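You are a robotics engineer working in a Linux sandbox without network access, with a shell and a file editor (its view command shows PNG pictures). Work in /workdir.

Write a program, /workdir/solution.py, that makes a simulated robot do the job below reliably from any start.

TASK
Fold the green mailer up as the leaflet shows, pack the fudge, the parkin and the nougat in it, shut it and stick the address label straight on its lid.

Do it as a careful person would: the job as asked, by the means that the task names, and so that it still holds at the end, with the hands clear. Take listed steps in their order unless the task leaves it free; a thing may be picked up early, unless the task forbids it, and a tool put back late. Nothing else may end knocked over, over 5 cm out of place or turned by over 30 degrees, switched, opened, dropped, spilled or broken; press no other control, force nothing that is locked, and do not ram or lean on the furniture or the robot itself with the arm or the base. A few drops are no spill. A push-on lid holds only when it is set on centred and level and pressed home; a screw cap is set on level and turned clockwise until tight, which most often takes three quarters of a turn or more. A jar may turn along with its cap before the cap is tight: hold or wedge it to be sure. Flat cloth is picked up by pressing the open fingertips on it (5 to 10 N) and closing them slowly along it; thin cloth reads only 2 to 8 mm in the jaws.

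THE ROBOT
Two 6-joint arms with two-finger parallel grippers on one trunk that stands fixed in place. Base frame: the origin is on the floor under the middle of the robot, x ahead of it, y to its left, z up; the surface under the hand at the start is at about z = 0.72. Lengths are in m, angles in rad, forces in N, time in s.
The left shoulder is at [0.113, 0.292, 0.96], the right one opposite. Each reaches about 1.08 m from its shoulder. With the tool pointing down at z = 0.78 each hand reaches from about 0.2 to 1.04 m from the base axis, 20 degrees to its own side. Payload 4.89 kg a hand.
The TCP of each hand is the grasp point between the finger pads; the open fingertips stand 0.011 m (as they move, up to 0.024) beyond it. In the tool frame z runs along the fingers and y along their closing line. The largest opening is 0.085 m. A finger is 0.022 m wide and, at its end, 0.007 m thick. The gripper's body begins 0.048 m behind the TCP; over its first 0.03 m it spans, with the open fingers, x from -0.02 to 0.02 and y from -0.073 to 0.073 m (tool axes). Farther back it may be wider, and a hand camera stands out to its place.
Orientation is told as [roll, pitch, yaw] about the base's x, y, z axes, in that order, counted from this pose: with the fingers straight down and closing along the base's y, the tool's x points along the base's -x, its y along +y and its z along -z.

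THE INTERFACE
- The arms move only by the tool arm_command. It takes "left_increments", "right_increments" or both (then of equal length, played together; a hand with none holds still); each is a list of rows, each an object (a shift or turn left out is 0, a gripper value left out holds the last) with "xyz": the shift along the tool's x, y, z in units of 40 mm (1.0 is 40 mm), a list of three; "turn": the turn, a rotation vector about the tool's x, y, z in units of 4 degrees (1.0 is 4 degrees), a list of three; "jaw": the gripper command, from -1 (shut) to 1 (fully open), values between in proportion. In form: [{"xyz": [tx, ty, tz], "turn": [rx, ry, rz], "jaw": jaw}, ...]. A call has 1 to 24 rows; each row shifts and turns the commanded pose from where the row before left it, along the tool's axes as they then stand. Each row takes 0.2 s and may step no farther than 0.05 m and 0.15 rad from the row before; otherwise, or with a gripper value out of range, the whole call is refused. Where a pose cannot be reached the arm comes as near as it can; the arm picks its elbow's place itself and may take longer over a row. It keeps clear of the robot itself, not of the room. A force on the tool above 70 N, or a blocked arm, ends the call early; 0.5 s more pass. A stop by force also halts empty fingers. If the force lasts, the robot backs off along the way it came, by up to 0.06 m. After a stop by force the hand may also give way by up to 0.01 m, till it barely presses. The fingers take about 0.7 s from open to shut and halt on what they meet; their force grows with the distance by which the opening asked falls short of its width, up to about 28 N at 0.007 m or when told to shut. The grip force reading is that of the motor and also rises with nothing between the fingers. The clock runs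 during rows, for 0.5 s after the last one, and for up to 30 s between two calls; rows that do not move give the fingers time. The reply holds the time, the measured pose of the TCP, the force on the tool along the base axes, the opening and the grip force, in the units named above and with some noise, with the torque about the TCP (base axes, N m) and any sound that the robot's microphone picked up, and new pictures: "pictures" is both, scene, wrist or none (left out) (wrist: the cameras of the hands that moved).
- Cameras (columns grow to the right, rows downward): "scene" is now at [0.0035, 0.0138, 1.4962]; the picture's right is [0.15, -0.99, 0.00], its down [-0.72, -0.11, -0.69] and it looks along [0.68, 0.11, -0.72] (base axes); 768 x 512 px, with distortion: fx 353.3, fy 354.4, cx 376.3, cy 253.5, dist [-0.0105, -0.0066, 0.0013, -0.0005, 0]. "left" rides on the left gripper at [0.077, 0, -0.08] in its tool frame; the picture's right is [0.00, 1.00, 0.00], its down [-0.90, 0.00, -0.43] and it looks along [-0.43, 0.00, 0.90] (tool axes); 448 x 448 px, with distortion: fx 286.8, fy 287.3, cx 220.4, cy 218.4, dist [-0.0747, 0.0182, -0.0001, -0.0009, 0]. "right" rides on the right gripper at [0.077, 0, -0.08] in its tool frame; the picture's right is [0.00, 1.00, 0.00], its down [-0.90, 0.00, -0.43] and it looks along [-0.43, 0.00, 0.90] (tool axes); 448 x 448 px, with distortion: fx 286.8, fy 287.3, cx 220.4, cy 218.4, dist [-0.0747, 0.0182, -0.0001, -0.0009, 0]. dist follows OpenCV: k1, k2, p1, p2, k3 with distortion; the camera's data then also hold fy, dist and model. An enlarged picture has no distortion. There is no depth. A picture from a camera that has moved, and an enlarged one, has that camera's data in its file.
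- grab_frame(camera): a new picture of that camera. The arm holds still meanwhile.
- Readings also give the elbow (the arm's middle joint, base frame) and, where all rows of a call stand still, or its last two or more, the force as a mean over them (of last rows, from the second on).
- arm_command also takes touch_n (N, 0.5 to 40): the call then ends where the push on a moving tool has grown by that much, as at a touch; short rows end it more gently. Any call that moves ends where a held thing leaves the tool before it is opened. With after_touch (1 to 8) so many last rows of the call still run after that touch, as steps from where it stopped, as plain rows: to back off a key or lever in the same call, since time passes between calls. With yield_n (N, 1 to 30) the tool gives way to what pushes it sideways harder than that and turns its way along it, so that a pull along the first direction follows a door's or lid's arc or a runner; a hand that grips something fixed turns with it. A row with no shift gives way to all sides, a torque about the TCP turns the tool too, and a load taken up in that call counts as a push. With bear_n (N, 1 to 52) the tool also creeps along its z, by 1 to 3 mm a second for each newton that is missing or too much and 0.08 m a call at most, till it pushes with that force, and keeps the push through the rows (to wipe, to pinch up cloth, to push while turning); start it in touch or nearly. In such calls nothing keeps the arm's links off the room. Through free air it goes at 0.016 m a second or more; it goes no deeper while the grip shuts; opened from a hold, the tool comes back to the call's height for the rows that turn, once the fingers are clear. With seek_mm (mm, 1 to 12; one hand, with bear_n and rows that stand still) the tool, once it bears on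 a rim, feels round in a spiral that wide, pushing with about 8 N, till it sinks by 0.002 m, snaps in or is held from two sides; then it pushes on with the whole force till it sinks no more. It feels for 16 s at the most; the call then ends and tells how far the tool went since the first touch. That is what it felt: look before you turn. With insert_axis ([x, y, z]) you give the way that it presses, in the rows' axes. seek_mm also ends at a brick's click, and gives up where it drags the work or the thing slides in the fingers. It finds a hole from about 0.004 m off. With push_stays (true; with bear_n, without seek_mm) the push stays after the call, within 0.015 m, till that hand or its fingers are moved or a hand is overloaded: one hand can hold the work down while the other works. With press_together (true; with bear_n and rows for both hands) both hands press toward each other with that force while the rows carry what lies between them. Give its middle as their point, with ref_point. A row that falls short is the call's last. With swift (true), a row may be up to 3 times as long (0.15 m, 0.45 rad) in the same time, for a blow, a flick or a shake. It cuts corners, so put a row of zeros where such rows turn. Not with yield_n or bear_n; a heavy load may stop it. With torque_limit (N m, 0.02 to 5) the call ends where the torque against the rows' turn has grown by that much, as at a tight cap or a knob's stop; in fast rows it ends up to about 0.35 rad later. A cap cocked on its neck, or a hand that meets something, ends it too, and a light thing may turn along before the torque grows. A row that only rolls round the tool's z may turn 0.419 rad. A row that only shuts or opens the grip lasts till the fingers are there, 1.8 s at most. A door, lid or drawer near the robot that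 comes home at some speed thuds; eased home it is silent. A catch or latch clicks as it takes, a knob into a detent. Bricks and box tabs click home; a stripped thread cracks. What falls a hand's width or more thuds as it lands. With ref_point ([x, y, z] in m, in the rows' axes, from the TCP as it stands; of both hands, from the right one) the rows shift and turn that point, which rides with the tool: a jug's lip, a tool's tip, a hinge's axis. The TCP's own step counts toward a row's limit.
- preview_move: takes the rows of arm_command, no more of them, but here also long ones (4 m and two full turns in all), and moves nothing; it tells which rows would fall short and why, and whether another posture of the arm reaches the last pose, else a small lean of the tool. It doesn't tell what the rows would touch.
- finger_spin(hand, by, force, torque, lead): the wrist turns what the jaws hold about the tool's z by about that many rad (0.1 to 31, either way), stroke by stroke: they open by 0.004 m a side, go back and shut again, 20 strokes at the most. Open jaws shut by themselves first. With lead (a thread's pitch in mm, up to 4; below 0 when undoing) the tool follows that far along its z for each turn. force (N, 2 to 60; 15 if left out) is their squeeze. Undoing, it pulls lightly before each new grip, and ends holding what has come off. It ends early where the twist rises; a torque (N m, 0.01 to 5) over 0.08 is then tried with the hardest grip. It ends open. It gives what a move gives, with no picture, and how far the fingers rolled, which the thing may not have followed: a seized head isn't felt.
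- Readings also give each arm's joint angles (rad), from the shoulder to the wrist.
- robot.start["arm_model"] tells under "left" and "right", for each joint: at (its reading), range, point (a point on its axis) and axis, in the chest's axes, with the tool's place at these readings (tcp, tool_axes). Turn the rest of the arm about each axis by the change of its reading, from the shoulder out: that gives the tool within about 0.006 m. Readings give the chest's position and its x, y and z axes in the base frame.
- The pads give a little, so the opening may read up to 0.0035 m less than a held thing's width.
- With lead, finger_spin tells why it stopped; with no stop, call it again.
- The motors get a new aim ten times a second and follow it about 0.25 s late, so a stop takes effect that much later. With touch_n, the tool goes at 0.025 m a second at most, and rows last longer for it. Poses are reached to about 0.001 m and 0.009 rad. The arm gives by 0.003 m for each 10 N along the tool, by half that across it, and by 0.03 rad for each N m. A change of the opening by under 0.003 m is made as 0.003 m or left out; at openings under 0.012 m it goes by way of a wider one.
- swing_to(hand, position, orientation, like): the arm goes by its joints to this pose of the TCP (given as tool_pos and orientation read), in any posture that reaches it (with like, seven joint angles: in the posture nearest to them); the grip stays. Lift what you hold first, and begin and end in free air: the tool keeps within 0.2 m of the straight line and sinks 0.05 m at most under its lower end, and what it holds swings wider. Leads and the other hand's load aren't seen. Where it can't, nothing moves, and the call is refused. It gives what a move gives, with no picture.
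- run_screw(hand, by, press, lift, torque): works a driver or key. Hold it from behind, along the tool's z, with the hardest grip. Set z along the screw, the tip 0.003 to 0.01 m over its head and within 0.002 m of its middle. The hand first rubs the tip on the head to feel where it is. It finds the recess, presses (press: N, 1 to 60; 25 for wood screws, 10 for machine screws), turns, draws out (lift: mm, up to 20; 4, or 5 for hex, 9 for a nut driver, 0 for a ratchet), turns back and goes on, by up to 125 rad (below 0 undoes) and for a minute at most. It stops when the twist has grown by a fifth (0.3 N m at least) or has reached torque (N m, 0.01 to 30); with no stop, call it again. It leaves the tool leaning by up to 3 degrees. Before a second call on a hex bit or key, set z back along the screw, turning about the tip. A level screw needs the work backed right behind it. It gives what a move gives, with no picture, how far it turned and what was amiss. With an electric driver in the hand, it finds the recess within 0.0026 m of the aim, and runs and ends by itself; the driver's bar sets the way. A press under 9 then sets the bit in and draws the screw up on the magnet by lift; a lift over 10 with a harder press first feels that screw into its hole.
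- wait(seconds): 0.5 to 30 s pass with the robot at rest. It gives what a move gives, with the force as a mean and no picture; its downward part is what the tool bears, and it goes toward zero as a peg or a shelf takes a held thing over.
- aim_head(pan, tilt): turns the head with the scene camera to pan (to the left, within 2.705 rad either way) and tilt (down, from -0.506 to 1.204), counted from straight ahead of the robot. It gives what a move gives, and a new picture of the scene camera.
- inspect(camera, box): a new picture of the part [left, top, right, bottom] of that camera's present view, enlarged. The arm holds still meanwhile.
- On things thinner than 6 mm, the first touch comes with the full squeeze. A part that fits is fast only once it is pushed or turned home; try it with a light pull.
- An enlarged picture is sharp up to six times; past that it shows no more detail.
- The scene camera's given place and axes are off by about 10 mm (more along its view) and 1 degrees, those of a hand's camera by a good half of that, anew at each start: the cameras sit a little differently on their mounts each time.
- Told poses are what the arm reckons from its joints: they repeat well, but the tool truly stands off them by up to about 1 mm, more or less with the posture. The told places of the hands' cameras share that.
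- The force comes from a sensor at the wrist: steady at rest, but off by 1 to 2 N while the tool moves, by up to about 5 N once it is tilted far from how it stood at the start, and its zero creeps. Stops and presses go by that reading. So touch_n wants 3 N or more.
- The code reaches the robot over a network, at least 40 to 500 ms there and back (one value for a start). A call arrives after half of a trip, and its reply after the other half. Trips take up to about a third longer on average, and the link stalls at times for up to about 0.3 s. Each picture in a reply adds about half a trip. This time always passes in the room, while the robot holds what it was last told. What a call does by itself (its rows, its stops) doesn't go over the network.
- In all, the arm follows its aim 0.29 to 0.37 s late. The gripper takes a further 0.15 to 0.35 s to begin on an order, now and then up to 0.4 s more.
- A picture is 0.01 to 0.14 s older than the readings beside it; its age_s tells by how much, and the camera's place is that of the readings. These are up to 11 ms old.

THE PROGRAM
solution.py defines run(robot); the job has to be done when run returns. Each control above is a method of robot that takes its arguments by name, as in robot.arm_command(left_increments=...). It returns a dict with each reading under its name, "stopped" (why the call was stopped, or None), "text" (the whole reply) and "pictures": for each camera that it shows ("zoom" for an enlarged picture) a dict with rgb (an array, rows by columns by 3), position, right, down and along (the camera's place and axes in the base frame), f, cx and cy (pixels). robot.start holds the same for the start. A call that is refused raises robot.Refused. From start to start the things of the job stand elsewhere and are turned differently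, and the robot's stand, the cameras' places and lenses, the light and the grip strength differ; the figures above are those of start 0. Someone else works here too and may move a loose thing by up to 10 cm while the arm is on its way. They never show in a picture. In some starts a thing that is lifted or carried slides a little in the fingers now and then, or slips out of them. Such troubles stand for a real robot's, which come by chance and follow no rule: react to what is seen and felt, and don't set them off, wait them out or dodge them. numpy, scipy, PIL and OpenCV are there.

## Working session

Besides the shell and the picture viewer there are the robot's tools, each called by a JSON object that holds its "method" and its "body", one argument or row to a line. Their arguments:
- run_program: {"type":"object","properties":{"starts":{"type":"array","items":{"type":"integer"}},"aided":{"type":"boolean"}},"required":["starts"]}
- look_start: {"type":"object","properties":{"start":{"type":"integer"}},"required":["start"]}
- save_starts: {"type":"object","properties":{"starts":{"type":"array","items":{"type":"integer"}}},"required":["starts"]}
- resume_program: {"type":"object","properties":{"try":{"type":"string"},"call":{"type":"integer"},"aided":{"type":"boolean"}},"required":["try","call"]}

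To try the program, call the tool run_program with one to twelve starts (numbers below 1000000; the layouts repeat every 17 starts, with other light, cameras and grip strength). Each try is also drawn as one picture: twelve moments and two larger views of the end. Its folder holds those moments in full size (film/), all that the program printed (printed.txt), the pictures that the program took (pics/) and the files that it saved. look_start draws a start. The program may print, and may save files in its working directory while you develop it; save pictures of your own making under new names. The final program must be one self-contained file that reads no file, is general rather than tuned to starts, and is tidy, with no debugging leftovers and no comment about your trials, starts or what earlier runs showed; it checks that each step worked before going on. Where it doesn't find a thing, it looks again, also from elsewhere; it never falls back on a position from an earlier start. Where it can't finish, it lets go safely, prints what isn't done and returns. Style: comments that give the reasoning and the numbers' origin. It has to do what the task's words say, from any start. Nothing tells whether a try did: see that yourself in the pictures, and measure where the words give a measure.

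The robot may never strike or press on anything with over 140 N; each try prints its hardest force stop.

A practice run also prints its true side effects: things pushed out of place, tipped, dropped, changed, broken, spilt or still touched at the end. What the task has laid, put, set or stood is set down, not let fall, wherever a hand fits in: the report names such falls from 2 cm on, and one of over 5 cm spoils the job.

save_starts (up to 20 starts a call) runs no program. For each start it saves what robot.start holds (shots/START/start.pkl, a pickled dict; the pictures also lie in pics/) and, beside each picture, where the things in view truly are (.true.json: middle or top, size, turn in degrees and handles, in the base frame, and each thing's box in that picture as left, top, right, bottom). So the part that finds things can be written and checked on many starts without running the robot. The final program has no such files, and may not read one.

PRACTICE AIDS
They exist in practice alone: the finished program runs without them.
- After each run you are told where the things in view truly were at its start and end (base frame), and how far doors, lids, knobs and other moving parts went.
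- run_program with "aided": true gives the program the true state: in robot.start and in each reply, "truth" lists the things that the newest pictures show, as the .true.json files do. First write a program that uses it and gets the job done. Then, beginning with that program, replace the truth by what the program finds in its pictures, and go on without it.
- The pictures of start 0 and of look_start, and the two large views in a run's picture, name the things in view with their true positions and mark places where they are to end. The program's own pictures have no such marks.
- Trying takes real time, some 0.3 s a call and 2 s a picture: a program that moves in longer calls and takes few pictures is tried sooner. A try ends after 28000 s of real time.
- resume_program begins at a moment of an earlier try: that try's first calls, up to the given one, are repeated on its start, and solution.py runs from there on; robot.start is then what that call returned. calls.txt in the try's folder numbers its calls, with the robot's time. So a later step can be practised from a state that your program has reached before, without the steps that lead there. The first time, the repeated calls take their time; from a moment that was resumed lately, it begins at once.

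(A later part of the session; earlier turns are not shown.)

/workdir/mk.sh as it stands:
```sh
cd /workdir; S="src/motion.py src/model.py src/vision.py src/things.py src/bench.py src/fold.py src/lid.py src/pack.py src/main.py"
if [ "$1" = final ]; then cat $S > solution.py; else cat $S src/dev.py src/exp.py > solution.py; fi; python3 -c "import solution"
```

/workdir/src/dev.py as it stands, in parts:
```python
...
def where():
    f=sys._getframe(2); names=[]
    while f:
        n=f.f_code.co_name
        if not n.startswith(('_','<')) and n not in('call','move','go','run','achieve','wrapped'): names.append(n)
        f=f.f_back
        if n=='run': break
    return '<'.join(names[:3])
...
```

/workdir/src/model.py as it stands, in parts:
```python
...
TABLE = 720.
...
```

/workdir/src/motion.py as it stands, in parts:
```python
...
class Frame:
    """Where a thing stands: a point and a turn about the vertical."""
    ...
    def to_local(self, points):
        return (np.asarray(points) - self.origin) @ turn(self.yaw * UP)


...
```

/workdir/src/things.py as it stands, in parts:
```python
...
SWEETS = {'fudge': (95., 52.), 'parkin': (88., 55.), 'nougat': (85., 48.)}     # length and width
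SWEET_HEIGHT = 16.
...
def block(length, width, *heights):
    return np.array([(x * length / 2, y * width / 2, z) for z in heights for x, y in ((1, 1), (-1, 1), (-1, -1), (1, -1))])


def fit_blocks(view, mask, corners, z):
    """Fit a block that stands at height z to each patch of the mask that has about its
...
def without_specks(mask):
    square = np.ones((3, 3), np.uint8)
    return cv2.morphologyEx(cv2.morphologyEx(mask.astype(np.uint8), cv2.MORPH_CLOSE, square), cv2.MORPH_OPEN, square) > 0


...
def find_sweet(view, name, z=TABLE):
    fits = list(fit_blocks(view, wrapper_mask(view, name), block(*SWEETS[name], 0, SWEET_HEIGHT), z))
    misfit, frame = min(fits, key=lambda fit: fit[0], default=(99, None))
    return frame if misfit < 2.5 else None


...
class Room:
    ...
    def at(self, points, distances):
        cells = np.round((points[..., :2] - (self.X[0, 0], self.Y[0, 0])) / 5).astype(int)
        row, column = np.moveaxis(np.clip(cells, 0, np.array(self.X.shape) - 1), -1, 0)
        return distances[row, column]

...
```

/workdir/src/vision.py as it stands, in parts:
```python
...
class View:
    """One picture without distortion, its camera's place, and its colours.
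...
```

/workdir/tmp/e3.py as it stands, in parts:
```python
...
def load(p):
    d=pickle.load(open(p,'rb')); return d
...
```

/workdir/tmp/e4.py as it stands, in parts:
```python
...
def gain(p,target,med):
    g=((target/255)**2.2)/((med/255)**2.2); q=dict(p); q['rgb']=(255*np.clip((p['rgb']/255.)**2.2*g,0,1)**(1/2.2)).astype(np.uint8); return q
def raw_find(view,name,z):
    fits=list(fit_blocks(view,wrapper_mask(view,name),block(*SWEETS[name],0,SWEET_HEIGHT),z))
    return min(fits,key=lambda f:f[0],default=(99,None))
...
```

View /workdir/tmp/a.png

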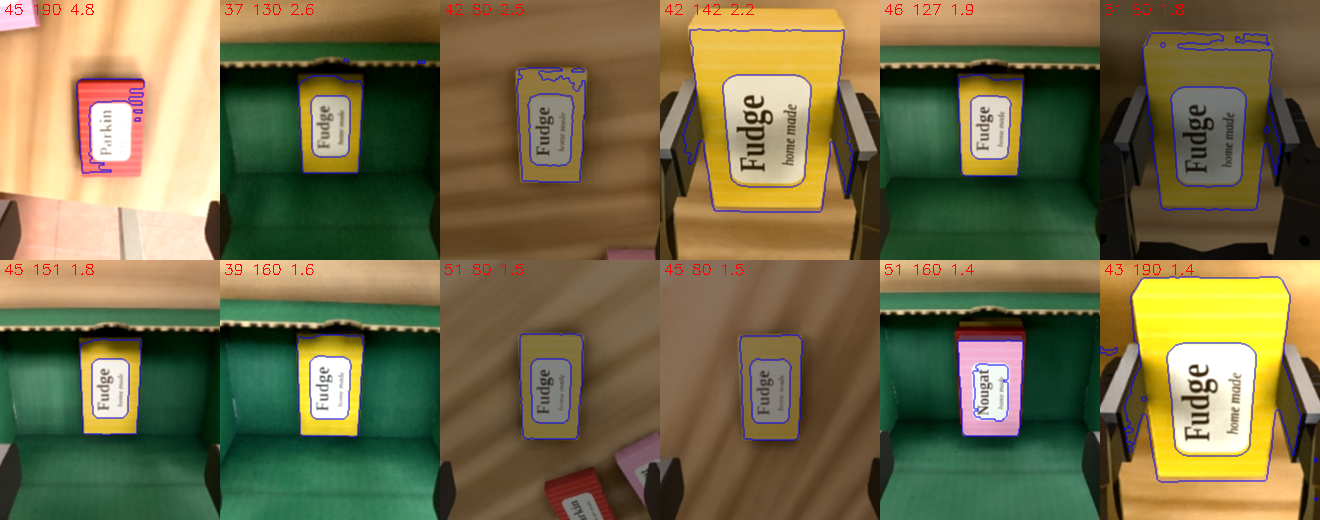

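```bash
cd /workdir; cat > tmp/e7.py <<'EOF'
import sys; sys.path.insert(0,'tmp')
from e4 import *
items=[s for s in pickle.load(open('tmp/sweets.pkl','rb')) if s['name']=='fudge']
print({s['kind'] for s in items}, len(items), items[0].keys())
T=(0,80,160,190,220)
def masks(v):
    red,blue=v.red,v.blue
    old=(blue < 0.03) & (red > -0.33) & (red + 0.25 < 0.27 * (0.45 - blue)) & (v.light > -0.9)
    out=[old]
    for b,r,l in ((-0.45,0.2,-1.6),(-0.4,0.25,-1.3),(-0.5,0.25,-2.0),(-0.35,0.2,-1.6),(-0.55,0.25,-1.6)):
        out.append(old|((blue<b)&(red>-0.33)&(red<r)&(v.light>l)))
    return out
def one(s):
    r=[]
    for t in T:
        cam='scene' if s['kind']=='look' else 'left'
        v=View(gain(s['pic'],t or s['med'],s['med']),cam,s['errors'][cam],s['wood'])
        row=[]
        for m in masks(v):
            fits=list(fit_blocks(v,without_specks(m),block(*SWEETS['fudge'],0,SWEET_HEIGHT),s['z']))
            row.append(min([f[0] for f in fits],default=99))
        r.append(row)
    return r
M=np.array(Pool(2).map(one,items))
for k in range(M.shape[2]):
  for kind in('look','pick','slid','pack'):
    a=M[[s['kind']==kind for s in items]][:,:,k]; print(k,kind,len(a),'missed',(a>2.5).sum(0),'worst passed',np.where(a>2.5,0,a).max(0).round(1))
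EOF
time python3 tmp/e7.py
```

```text
{'pick', 'slid', 'pack'} 42 dict_keys(['pic', 'camera', 'truth', 'errors', 'wood', 'box', 'folds', 't', 'name', 'z', 'med', 'kind', 'p', 'ref'])Traceback (most recent call last):
  File "/workdir/tmp/e7.py", line 27, in <module>
    a=M[[s['kind']==kind for s in items]][:,:,k]; print(k,kind,len(a),'missed',(a>2.5).sum(0),'worst passed',np.where(a>2.5,0,a).max(0).round(1))
                                                                                                             ~~~~~~~~~~~~~~~~~~~~~~~^^^
    return umr_maximum(a, axis, None, out, keepdims, initial, where)
ValueError: zero-size array to reduction operation maximum which has no identity

real	0m20.503s
user	0m37.274s
sys	0m0.496s
```

```bash
cd /workdir; sed -i "s/for kind in('look','pick','slid','pack')/for kind in('pick','slid','pack')/" tmp/e7.py; time python3 tmp/e7.py
```

```text
{'pick', 'slid', 'pack'} 42 dict_keys(['pic', 'camera', 'truth', 'errors', 'wood', 'box', 'folds', 't', 'name', 'z', 'med', 'kind', 'p', 'ref'])
0 pick 18 missed [0 1 0 0 3] worst passed [2.5 1.5 1.3 0.6 0.5]
0 slid 12 missed [0 0 0 0 1] worst passed [2.2 2.2 1.2 1.4 1.6]
0 pack 12 missed [1 0 1 0 0] worst passed [1.9 2.2 1.8 2.  1.3]
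1 pick 18 missed [0 0 0 0 3] worst passed [2.4 2.4 1.8 1.8 1.7]
1 slid 12 missed [4 2 4 4 5] worst passed [2.2 2.3 1.3 1.1 2. ]
1 pack 12 missed [0 0 0 0 0] worst passed [1.1 1.1 1.  1.1 1.1]
2 pick 18 missed [1 0 1 0 3] worst passed [2.2 2.4 2.1 2.5 2. ]
2 slid 12 missed [6 4 6 6 6] worst passed [2.2 2.2 1.1 1.  1.6]
2 pack 12 missed [0 0 0 0 0] worst passed [1.2 1.1 1.2 1.2 1.2]
3 pick 18 missed [0 1 0 0 3] worst passed [2.4 1.4 1.4 1.5 1.4]
3 slid 12 missed [4 2 4 4 4] worst passed [2.2 2.2 1.3 1.  2. ]
3 pack 12 missed [0 0 0 0 0] worst passed [1.  1.1 1.  1.  1. ]
4 pick 18 missed [5 0 5 4 5] worst passed [2.1 2.4 2.1 2.4 2.4]
4 slid 12 missed [7 7 6 6 7] worst passed [2.2 2.1 2.1 1.2 1.5]
4 pack 12 missed [0 0 0 0 0] worst passed [1.1 1.  1.  1.1 1.1]
5 pick 18 missed [0 1 0 0 3] worst passed [2.4 1.5 1.2 1.1 1. ]
5 slid 12 missed [2 2 2 3 4] worst passed [2.2 2.2 2.2 2.3 1.6]
5 pack 12 missed [0 0 0 0 0] worst passed [1.1 1.1 1.  1.1 1.1]
real	0m19.177s
user	0m34.801s
sys	0m0.434s
```

```bash
cd /workdir; cat > tmp/e8.py <<'EOF'
import sys; sys.path.insert(0,'tmp')
from e4 import *
import glob
for p in sorted(glob.glob('runs/066_start39/snaps/368_*')+glob.glob('runs/074_start39/snaps/*slid*')):
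    s=pickle.load(open(p,'rb')); v=View(s['pic'],'left',s['errors']['left'],s['wood'])
    print(p,[ (name,round(raw_find(v,name,TABLE+26)[0],1)) for name in SWEETS], raw_find(v,'nougat',TABLE+26)[1])
items=[s for s in pickle.load(open('tmp/sweets.pkl','rb')) if s['kind']=='pack' and s['name']=='fudge']
for s in items:
    v=View(s['pic'],'left',s['errors']['left'],s['wood']); m,f=raw_find(v,'fudge',s['z'])
    t=[x for x in s['truth'] if 'fudge' in str(x.get('name'))]
    place=Frame(s['box'].at(0,4,3),s['box'].yaw+90)
    print(s['p'][5:16],round(m,1),place.to_local(f.origin).round(1), place.to_local(1000*np.array(t[0].get('middle',t[0].get('position')))).round(1) if t else None)
EOF
python3 tmp/e8.py
```

```text
runs/066_start39/snaps/368_grab-slid-pack_left.pkl [('fudge', 99), ('parkin', 99), ('nougat', np.float64(7.4))] Frame(origin=array([494.13775044, 192.02758613, 746.        ]), yaw=np.float64(1.6137789513632135))
runs/074_start39/snaps/383_grab-slid-put_in_left.pkl [('fudge', 99), ('parkin', 99), ('nougat', np.float64(1.2))] Frame(origin=array([473.06314534, 199.06995345, 746.        ]), yaw=np.float64(181.35542605438914))Traceback (most recent call last):
  File "/workdir/tmp/e8.py", line 10, in <module>
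    t=[x for x in s['truth'] if 'fudge' in str(x.get('name'))]
                                               ^^^^^
AttributeError: 'str' object has no attribute 'get'
```

```bash
cd /workdir; cp -r src old/src_075; python3 - <<'EOF'
p='src/things.py'; s=open(p).read()
s=s.replace("""    return frame if misfit < 2.5 else None
""","""    return frame if misfit < 3.5 else None      # a shaded end face that is missed makes up to 2.6
""")
open(p,'w').write(s)
EOF
cat src/motion.py src/model.py
```

```text
"""Fold the green mailer, pack three sweets in it, shut it and label it.

The order is the leaflet's: front and back wall, ears, side walls, the sweets, wings
and tuck, lid, label.  The mailer is modelled as stiff panels on hinges.  Before each
step that model is fitted to a picture, and the hands' paths are worked out from it:
one hand pins the mailer while the other bends a flap.  After each step the program
looks again, and repeats the step if it did not work.
"""
from contextlib import suppress
from dataclasses import dataclass, replace
from functools import partial
from itertools import chain, product

import cv2
import numpy as np
from scipy import ndimage, optimize
from scipy.spatial.transform import Rotation

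# ---------------------------------------------------------------------------
# Small geometry.  Lengths are in mm and angles in degrees throughout; they are
# converted only where the robot is read or commanded.
# ---------------------------------------------------------------------------

HANDS = ('left', 'right')
OTHER = {'left': 'right', 'right': 'left'}
SIDE = {'left': -1, 'right': 1}     # sign of the mailer's x on that hand's side
UP = np.array([0., 0., 1.])
TOOL_DOWN = np.diag([-1., 1., -1.])  # tool axes at orientation [0, 0, 0]
OPEN = 85.                          # widest opening
FINGER = 7.                         # thickness of a fingertip


class Failed(Exception):
    """A step did not work and cannot be put right."""


class Missed(Exception):
    """Something was not where it was thought to be; look and try again."""


class Overloaded(Missed):
    """The robot stopped a move by force, which also ends any press."""


def vec(*values):
    return np.array(values, float)


def sin(angle):
    return np.sin(np.radians(angle))


def cos(angle):
    return np.cos(np.radians(angle))


def heading(v):
    return np.degrees(np.arctan2(v[1], v[0]))


def wrap(angle, period=360.):
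    return (angle + period / 2) % period - period / 2


def unit(v):
    return v / np.linalg.norm(v)


def steps(first, last, step=6.):
    return np.linspace(first, last, int(np.ceil(abs(last - first) / step)) + 1)


def turn(rotation_vector):
    return Rotation.from_rotvec(np.radians(rotation_vector)).as_matrix()


def level(angle):
    """Level unit vector with this heading."""
    return vec(cos(angle), sin(angle), 0)


def tip_depth(opening):
    """How far the fingertips stand beyond the TCP: they swing on 57 mm links,
    from 24 mm when shut to 11 mm when open."""
    return 24.2 - 53 * (1 - np.sqrt(1 - (opening / 114.3 - 0.08) ** 2))


@dataclass
class Frame:
    """Where a thing stands: a point and a turn about the vertical."""
    origin: np.ndarray
    yaw: float

    def way(self, x, y, z=0.):
        return turn(self.yaw * UP) @ vec(x, y, z)

    def at(self, x, y, z=0.):
        return self.origin + self.way(x, y, z)

    def to_world(self, points):
        return self.origin + np.asarray(points) @ turn(self.yaw * UP).T

    def to_local(self, points):
        return (np.asarray(points) - self.origin) @ turn(self.yaw * UP)


def gap_between(a, b):
    """How far two frames are apart, with their turn counted at a radius of 150 mm."""
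    return np.linalg.norm(a.origin - b.origin) + 150 * abs(np.radians(wrap(a.yaw - b.yaw)))


@dataclass
class Pose:
    """A hand's pose.  The tool is first turned by yaw about the vertical, then
    leant by the level rotation vector lean.  Yaw is not wrapped, so that moving
    between two poses never takes the way through the wrist's end stop."""
    tcp: np.ndarray
    yaw: float
    lean: np.ndarray
    opening: float

    @property
    def axes(self):
        return turn(self.lean) @ turn(self.yaw * UP) @ TOOL_DOWN

    @property
    def tip(self):
        return self.tcp + self.axes[:, 2] * tip_depth(self.opening)

    def shifted(self, by):
        return replace(self, tcp=self.tcp + by)

    def at_height(self, z):
        return self.shifted((z - self.tip[2]) * UP)

    def jaws(self, opening):
        return replace(self, opening=min(opening, OPEN))

    def turned(self, about, rotation_vector):
        rotation = turn(rotation_vector)
        pose = pose_of(about + rotation @ (self.tcp - about), rotation @ self.axes @ TOOL_DOWN, self.opening)
        return replace(pose, yaw=self.yaw + wrap(pose.yaw - self.yaw))

    def toward(self, other, part):
        return Pose(self.tcp + part * (other.tcp - self.tcp), self.yaw + part * (other.yaw - self.yaw),
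                    self.lean + part * (other.lean - self.lean), other.opening)


def pose_of(tcp, rotation, opening):
    """The pose of a tool that is turned by this matrix from pointing straight down."""
    back = rotation[:, 2]
    lean = np.degrees(np.arctan2(np.hypot(*back[:2]), back[2])) * level(heading(back) + 90)
    return Pose(tcp, heading(turn(-lean) @ rotation[:, 0]), lean, opening)


def tip_pose(tip, yaw, opening=0., lean=0., toward=0., corner=None):
    """Pose with the fingertips' middle at tip and the wrist leaning toward a
    heading.  With corner, a direction, it is the tips' foremost edge in that
    direction that lies at tip (a finger is 22 mm wide)."""
    pose = Pose(tip, yaw, lean * level(toward + 90), opening)
    axes = pose.axes
    offset = vec(0, 0, tip_depth(opening))
    if corner is not None:
        along = corner @ axes[:, :2]
        offset[:2] = np.sign(along) * (abs(along) > 0.1) * (11, opening / 2 + FINGER)
    return pose.shifted(-axes @ offset)


# ---------------------------------------------------------------------------
# The arms
# ---------------------------------------------------------------------------

def arm_points(hand, pose):
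    """Shoulder, elbow, the three wrist joints and the TCP for this pose in the
    arm's usual posture, or None if it is out of reach.  The link lengths are the
    distances between the joints of the robot's arm model."""
    mirror = vec(1, SIDE[hand], 1)      # work it out for the right arm
    pan_axis = vec(60, -420, 960)
    tcp, x, z = pose.tcp * mirror, pose.axes[:, 0] * mirror, pose.axes[:, 2] * mirror
    wrist3 = tcp - 242 * z
    out = wrist3 - pan_axis
    if np.hypot(*out[:2]) < 200:
        return None
    pan = heading(out) - np.degrees(np.arcsin(134 / np.hypot(*out[:2])))
    ahead, across = level(pan), level(pan + 90)
    link = unit(np.cross(z, across))
    wrist2 = wrist3 - 100 * link
    wrist1 = wrist2 - 127 * across
    reach = vec((wrist1 - pan_axis) @ ahead, wrist1[2] - pan_axis[2])
    span = np.linalg.norm(reach)
    # 425 + 392 mm is the straight arm; the last joint stops at 175 degrees.
    if not 150 < span < 805 or x @ link > cos(12):
        return None
    rise = heading(reach) + np.degrees(np.arccos((span ** 2 + 425 ** 2 - 392 ** 2) / (850 * span)))
    elbow = pan_axis + 425 * (cos(rise) * ahead + sin(rise) * UP) + 7 * across
    return np.array([pan_axis + 138 * across, elbow, wrist1, wrist2, wrist3, tcp]) * mirror


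def reaches(hand, *poses):
    return all(arm_points(hand, pose) is not None for pose in poses)


def arm_balls(hand, pose):
    """Balls (x, y, z, radius) that cover forearm, wrist, gripper and camera."""
    _, elbow, wrist1, wrist2, wrist3, tcp = arm_points(hand, pose)
    x, y, z = pose.axes.T
    half = pose.opening / 2
    links = [(elbow, wrist1, 60), (wrist1, wrist2, 62), (wrist2, wrist3, 62), (wrist3, tcp - 90 * z, 45),
             (tcp - 80 * z + 40 * x, tcp - 80 * z + 77 * x, 20)]
    for s in (-1, 1):
        links += [(pose.tip - 10 * z + s * (half + 3) * y, pose.tip - 40 * z + s * (half + 8) * y, 13),
                  (pose.tip - 50 * z + s * (half + 15) * y, tcp - 80 * z + s * 50 * y, 20)]
    return np.vstack([np.c_[np.linspace(a, b, 5), np.full(5, r)] for a, b, r in links])


def arm_gap(left, right):
    """Room between the two arms at these poses; negative if one can't be reached."""
    if not (reaches('left', left) and reaches('right', right)):
        return -1e3
    a, b = arm_balls('left', left), arm_balls('right', right)
    return (np.linalg.norm(a[:, None, :3] - b[:, :3], axis=2) - a[:, None, 3] - b[:, 3]).min()


def raised(hand, pose, height):
    """The pose with the fingertips raised to this height, or as far toward it as the arm reaches."""
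    options = (pose.at_height(z) for z in np.arange(height, pose.tip[2], -10))
    return next((option for option in options if reaches(hand, option)), pose)


def wrist_middle(hand, point):
    """The yaw at the middle of the wrist's range, for a hand that points down over this point."""
    out = point[:2] * vec(1, SIDE[hand]) - (60, -420)
    return SIDE[hand] * (heading(out) - np.degrees(np.arcsin(134 / max(np.hypot(*out), 200))))


def wrist_yaw(hand, point, yaw, period=360.):
    """Of the yaws equal to this one, that nearest the middle of the wrist's range."""
    middle = wrist_middle(hand, point)
    return middle + wrap(yaw - middle, period)


class Arms:
    """Turns absolute poses into the robot's incremental rows."""

    def __init__(self, robot):
        self.robot = robot
        self.reading = dict(robot.start)
        self.aim = {hand: self.measured(hand) for hand in HANDS}    # the commanded poses
        self.asked = dict.fromkeys(HANDS, OPEN)     # the last order to each hand's jaws
        self.pressing = set()
        self.clicks = 0

    def call(self, name, **arguments):
        reply = getattr(self.robot, name)(**arguments)
        self.reading.update(reply)
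        self.clicks += reply['text'].count('click')
        return reply

    def measured(self, hand):
        pose = pose_of(1000 * np.array(self.reading[hand + '_tool_pos']),
                       Rotation.from_euler('xyz', self.reading[hand + '_orientation']).as_matrix(),
                       float(np.clip(self.opening(hand), 0, OPEN)))
        return replace(pose, yaw=wrist_yaw(hand, pose.tcp - 242 * pose.axes[:, 2], pose.yaw))

    def opening(self, hand):
        return 1000 * self.reading[hand + '_opening']

    def force(self, hand):
        return np.array(self.reading[hand + '_wrist_force'])

    def holds(self, hand):
        return self.opening(hand) > self.asked[hand] + 1.5

    def told(self, words):
        return words in self.reading['text']

    def go(self, hand, *poses, **options):
        return self.move({hand: poses}, **options)

    def insist(self, hand, pose, **options):
        """Go on to the pose although card slides between the fingers, which the
        robot takes for a lost grip."""
        for _ in range(5):
            if not self.go(hand, pose, **options) or not self.told('the held thing left'):
                return

    def move(self, paths, step=45., swing=8., **options):
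        """Lead each hand through its poses, in step with the other, in rows of at
        most step mm and swing degrees.  Returns whether the move was stopped."""
        rows = {hand: [self.aim[hand]] for hand in paths}
        for k in range(max(map(len, paths.values()))):
            legs = {hand: (rows[hand][-1], path[min(k, len(path) - 1)]) for hand, path in paths.items()}
            count = max(self._rows_needed(a, b, step, swing) for a, b in legs.values())
            for hand, (a, b) in legs.items():
                rows[hand] += [a.toward(b, (i + 1) / count) for i in range(count)]
        for first in range(0, max(map(len, rows.values())) - 1, 24):
            part = {hand: poses[first:first + 25] for hand, poses in rows.items()}
            if self._play(part, options):
                return True
        return False

    @staticmethod
    def _rows_needed(a, b, step, swing):
        marks = Rotation.from_matrix([a.toward(b, t).axes for t in np.linspace(0, 1, 9)])
        angle = 8 * np.degrees((marks[:-1].inv() * marks[1:]).magnitude().max())
        return max(1, int(np.ceil(max(np.linalg.norm(b.tcp - a.tcp) / step, angle / swing) - 1e-6)))

    def _play(self, part, options):
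        """One arm_command.  The robot keeps a hand's commanded pose from call to
        call, except that a hand without rows settles where it stands and a stop
        leaves the aim as far along the rows as the tool got."""
        increments = {}
        for hand, poses in part.items():
            increments[hand + '_increments'] = [
                {'xyz': ((b.tcp - a.tcp) @ a.axes / 40).tolist(),
                 'turn': (np.degrees(Rotation.from_matrix(a.axes.T @ b.axes).as_rotvec()) / 4).tolist(),
                 **({'jaw': 2 * b.opening / OPEN - 1} if b.opening != a.opening else {})}
                for a, b in zip(poses, poses[1:])]
        stopped = self.call('arm_command', **increments, **options)['stopped']
        self.asked.update({hand: poses[-1].opening for hand, poses in part.items()})
        overloaded = self.told('the force on the tool passed its limit')
        self.pressing -= set(HANDS if overloaded else part)
        for hand in HANDS:
            now = self.measured(hand)
            if self.told(hand + ' hand out of reach'):
                self.aim[hand], stopped = replace(now, opening=part[hand][-1].opening), True
            elif hand in part and self.told('the commanded pose is now the measured one'):
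                self.aim[hand] = now
            elif hand in part:
                self.aim[hand] = self._nearest(part[hand], now.tcp) if stopped else part[hand][-1]
            elif hand not in self.pressing:
                self.aim[hand] = replace(now, opening=self.aim[hand].opening)
        if self.told('the arm was blocked'):
            raise Failed('an arm was blocked')
        if overloaded:
            raise Overloaded('a hand was overloaded')
        return bool(stopped)

    @staticmethod
    def _nearest(poses, point):
        options = []
        for a, b in zip(poses, poses[1:]):
            line = b.tcp - a.tcp
            options.append(a.toward(b, np.clip((point - a.tcp) @ line / (line @ line + 1e-9), 0, 1)))
        return min(options, key=lambda pose: np.linalg.norm(pose.tcp - point))

    def travel(self, targets, height):
        """Go to these poses by way of a safe height of the fingertips."""
        self.move({hand: (raised(hand, self.aim[hand], height), raised(hand, pose, height), pose)
                   for hand, pose in targets.items()})

    def feel(self, hand, way, force=3., step=2.):
        """Move by way until something is touched; returns whether it was."""
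        return self.go(hand, self.aim[hand].shifted(way), step=step, touch_n=force)

    def jaws(self, hand, opening):
        self.go(hand, self.aim[hand].jaws(opening))

    def press(self, hand, force):
        """Come down on the work and go on pressing while the other hand works.
        The push is built up straight down (the arm gives 1 mm for 2 N), since a
        leaning tool that creeps along its fingers would shove the work aside."""
        if not self.feel(hand, -16 * UP):
            return False
        self.go(hand, self.aim[hand].shifted(-force / 2 * UP))
        self.hold_down(hand, -self.force(hand) @ self.aim[hand].axes[:, 2])
        return True

    def hold_down(self, hand, force):
        self.go(hand, self.aim[hand], bear_n=float(np.clip(force, 1, 50)), push_stays=True)
        self.pressing.add(hand)

    def let_up(self, hand, by=20.):
        """End a press.  The commanded pose lies deep in the work by then; it is
        raised first, and taken from the readings again once the hand is free."""
        depth = max(0., (self.measured(hand).tcp - self.aim[hand].tcp)[2])
        self.insist(hand, self.aim[hand].shifted((depth + by) * UP))
        self.settle(hand)

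    def settle(self, hand):
        """Take the commanded pose of a free hand from the readings: increments add up small errors."""
        now, aim = self.measured(hand), self.aim[hand]
        self.aim[hand] = replace(now, yaw=aim.yaw + wrap(now.yaw - aim.yaw), opening=aim.opening)


# ---------------------------------------------------------------------------
# The mailer.  Its frame lies on the table under the middle of the base, with x
# to its right and y toward the lid.  The sizes are those of the flat blank.
# ---------------------------------------------------------------------------

TABLE = 720.
CARD = 2.6                  # thickness; the creases hinge half way through it
HALF_LENGTH, HALF_DEPTH = 103.2, 64.
WALL = 73.
LID, TUCK = 124.7, 66.3
MIDDLE = vec(0, 60, 0)      # of the smallest circle round the blank
SQUARE = -90.               # the mailer's yaw with its front toward the robot


def _panels():
    """name: (the panel it hangs on, its outline).  An outline begins at one end of
    the crease and ends at the other, and runs counter-clockwise."""
    def whole(half):
        return half + [(-x, y) for x, y in half[::-1]]

    panels = {
        'base': (None, whole([(103.2, -64), (103.2, 64)])),
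        'front': ('base', whole([(-100, -64), (-100, -136.8), (-12, -136.8), (-7, -128.5)])),
        'back': ('base', whole([(100, 64), (100, 137)])),
        'lid': ('back', whole([(92, 137), (92, 261.7)])),
        'tuck': ('lid', whole([(87, 261.7), (87, 310), (82, 322), (69, 328.3)]))}
    on_the_right = {
        'outer': ('base', [(103.2, -64), (176.3, -64), (176.3, 64), (103.2, 64)]),
        'top': ('outer', [(176.3, -61), (183, -61), (183, 61), (176.3, 61)]),
        'inner': ('top', [(183, -60.7), (255.2, -57.8), (255.2, 57.8), (183, 60.7)]),
        'front ear': ('front', [(100, -135), (135, -132.3), (160, -120), (160, -66.5), (100, -66.5)]),
        'back ear': ('back', [(100, 66.5), (160, 66.5), (160, 120), (135, 132.3), (100, 135)]),
        'wing': ('lid', [(92, 140), (109, 143.7), (128, 156.5), (156, 191.5), (156, 232.3), (92, 255)])}
    for name, (parent, outline) in on_the_right.items():
        for side in HANDS:
            points = [(SIDE[side] * x, y) for x, y in outline][::SIDE[side]]
            panels[f'{side} {name}'] = (f'{side} {parent}' if parent in on_the_right else parent, points)
    return {name: (parent, np.c_[outline, np.zeros(len(outline))]) for name, (parent, outline) in panels.items()}


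PANELS = _panels()


def panel_frames(folds):
    """name: the rotation and shift that take a panel from the flat blank (z from the
    card's middle) to its place in the mailer, with the creases folded by these angles."""
    frames = {}
    for name, (parent, outline) in PANELS.items():
        rotation, shift = frames.get(parent, (np.eye(3), CARD / 2 * UP))
        if folds.get(name):
            fold = turn(folds[name] * unit(outline[0] - outline[-1]))
            rotation, shift = rotation @ fold, shift + rotation @ (outline[0] - fold @ outline[0])
        frames[name] = rotation, shift
    return frames


def placed(name, folds, points):
    rotation, shift = panel_frames(folds)[name]
    return points @ rotation.T + shift


def mailer_points(folds):
    """The corners of all panels."""
    return np.vstack([PANELS[name][1] @ rotation.T + shift for name, (rotation, shift) in panel_frames(folds).items()])
```

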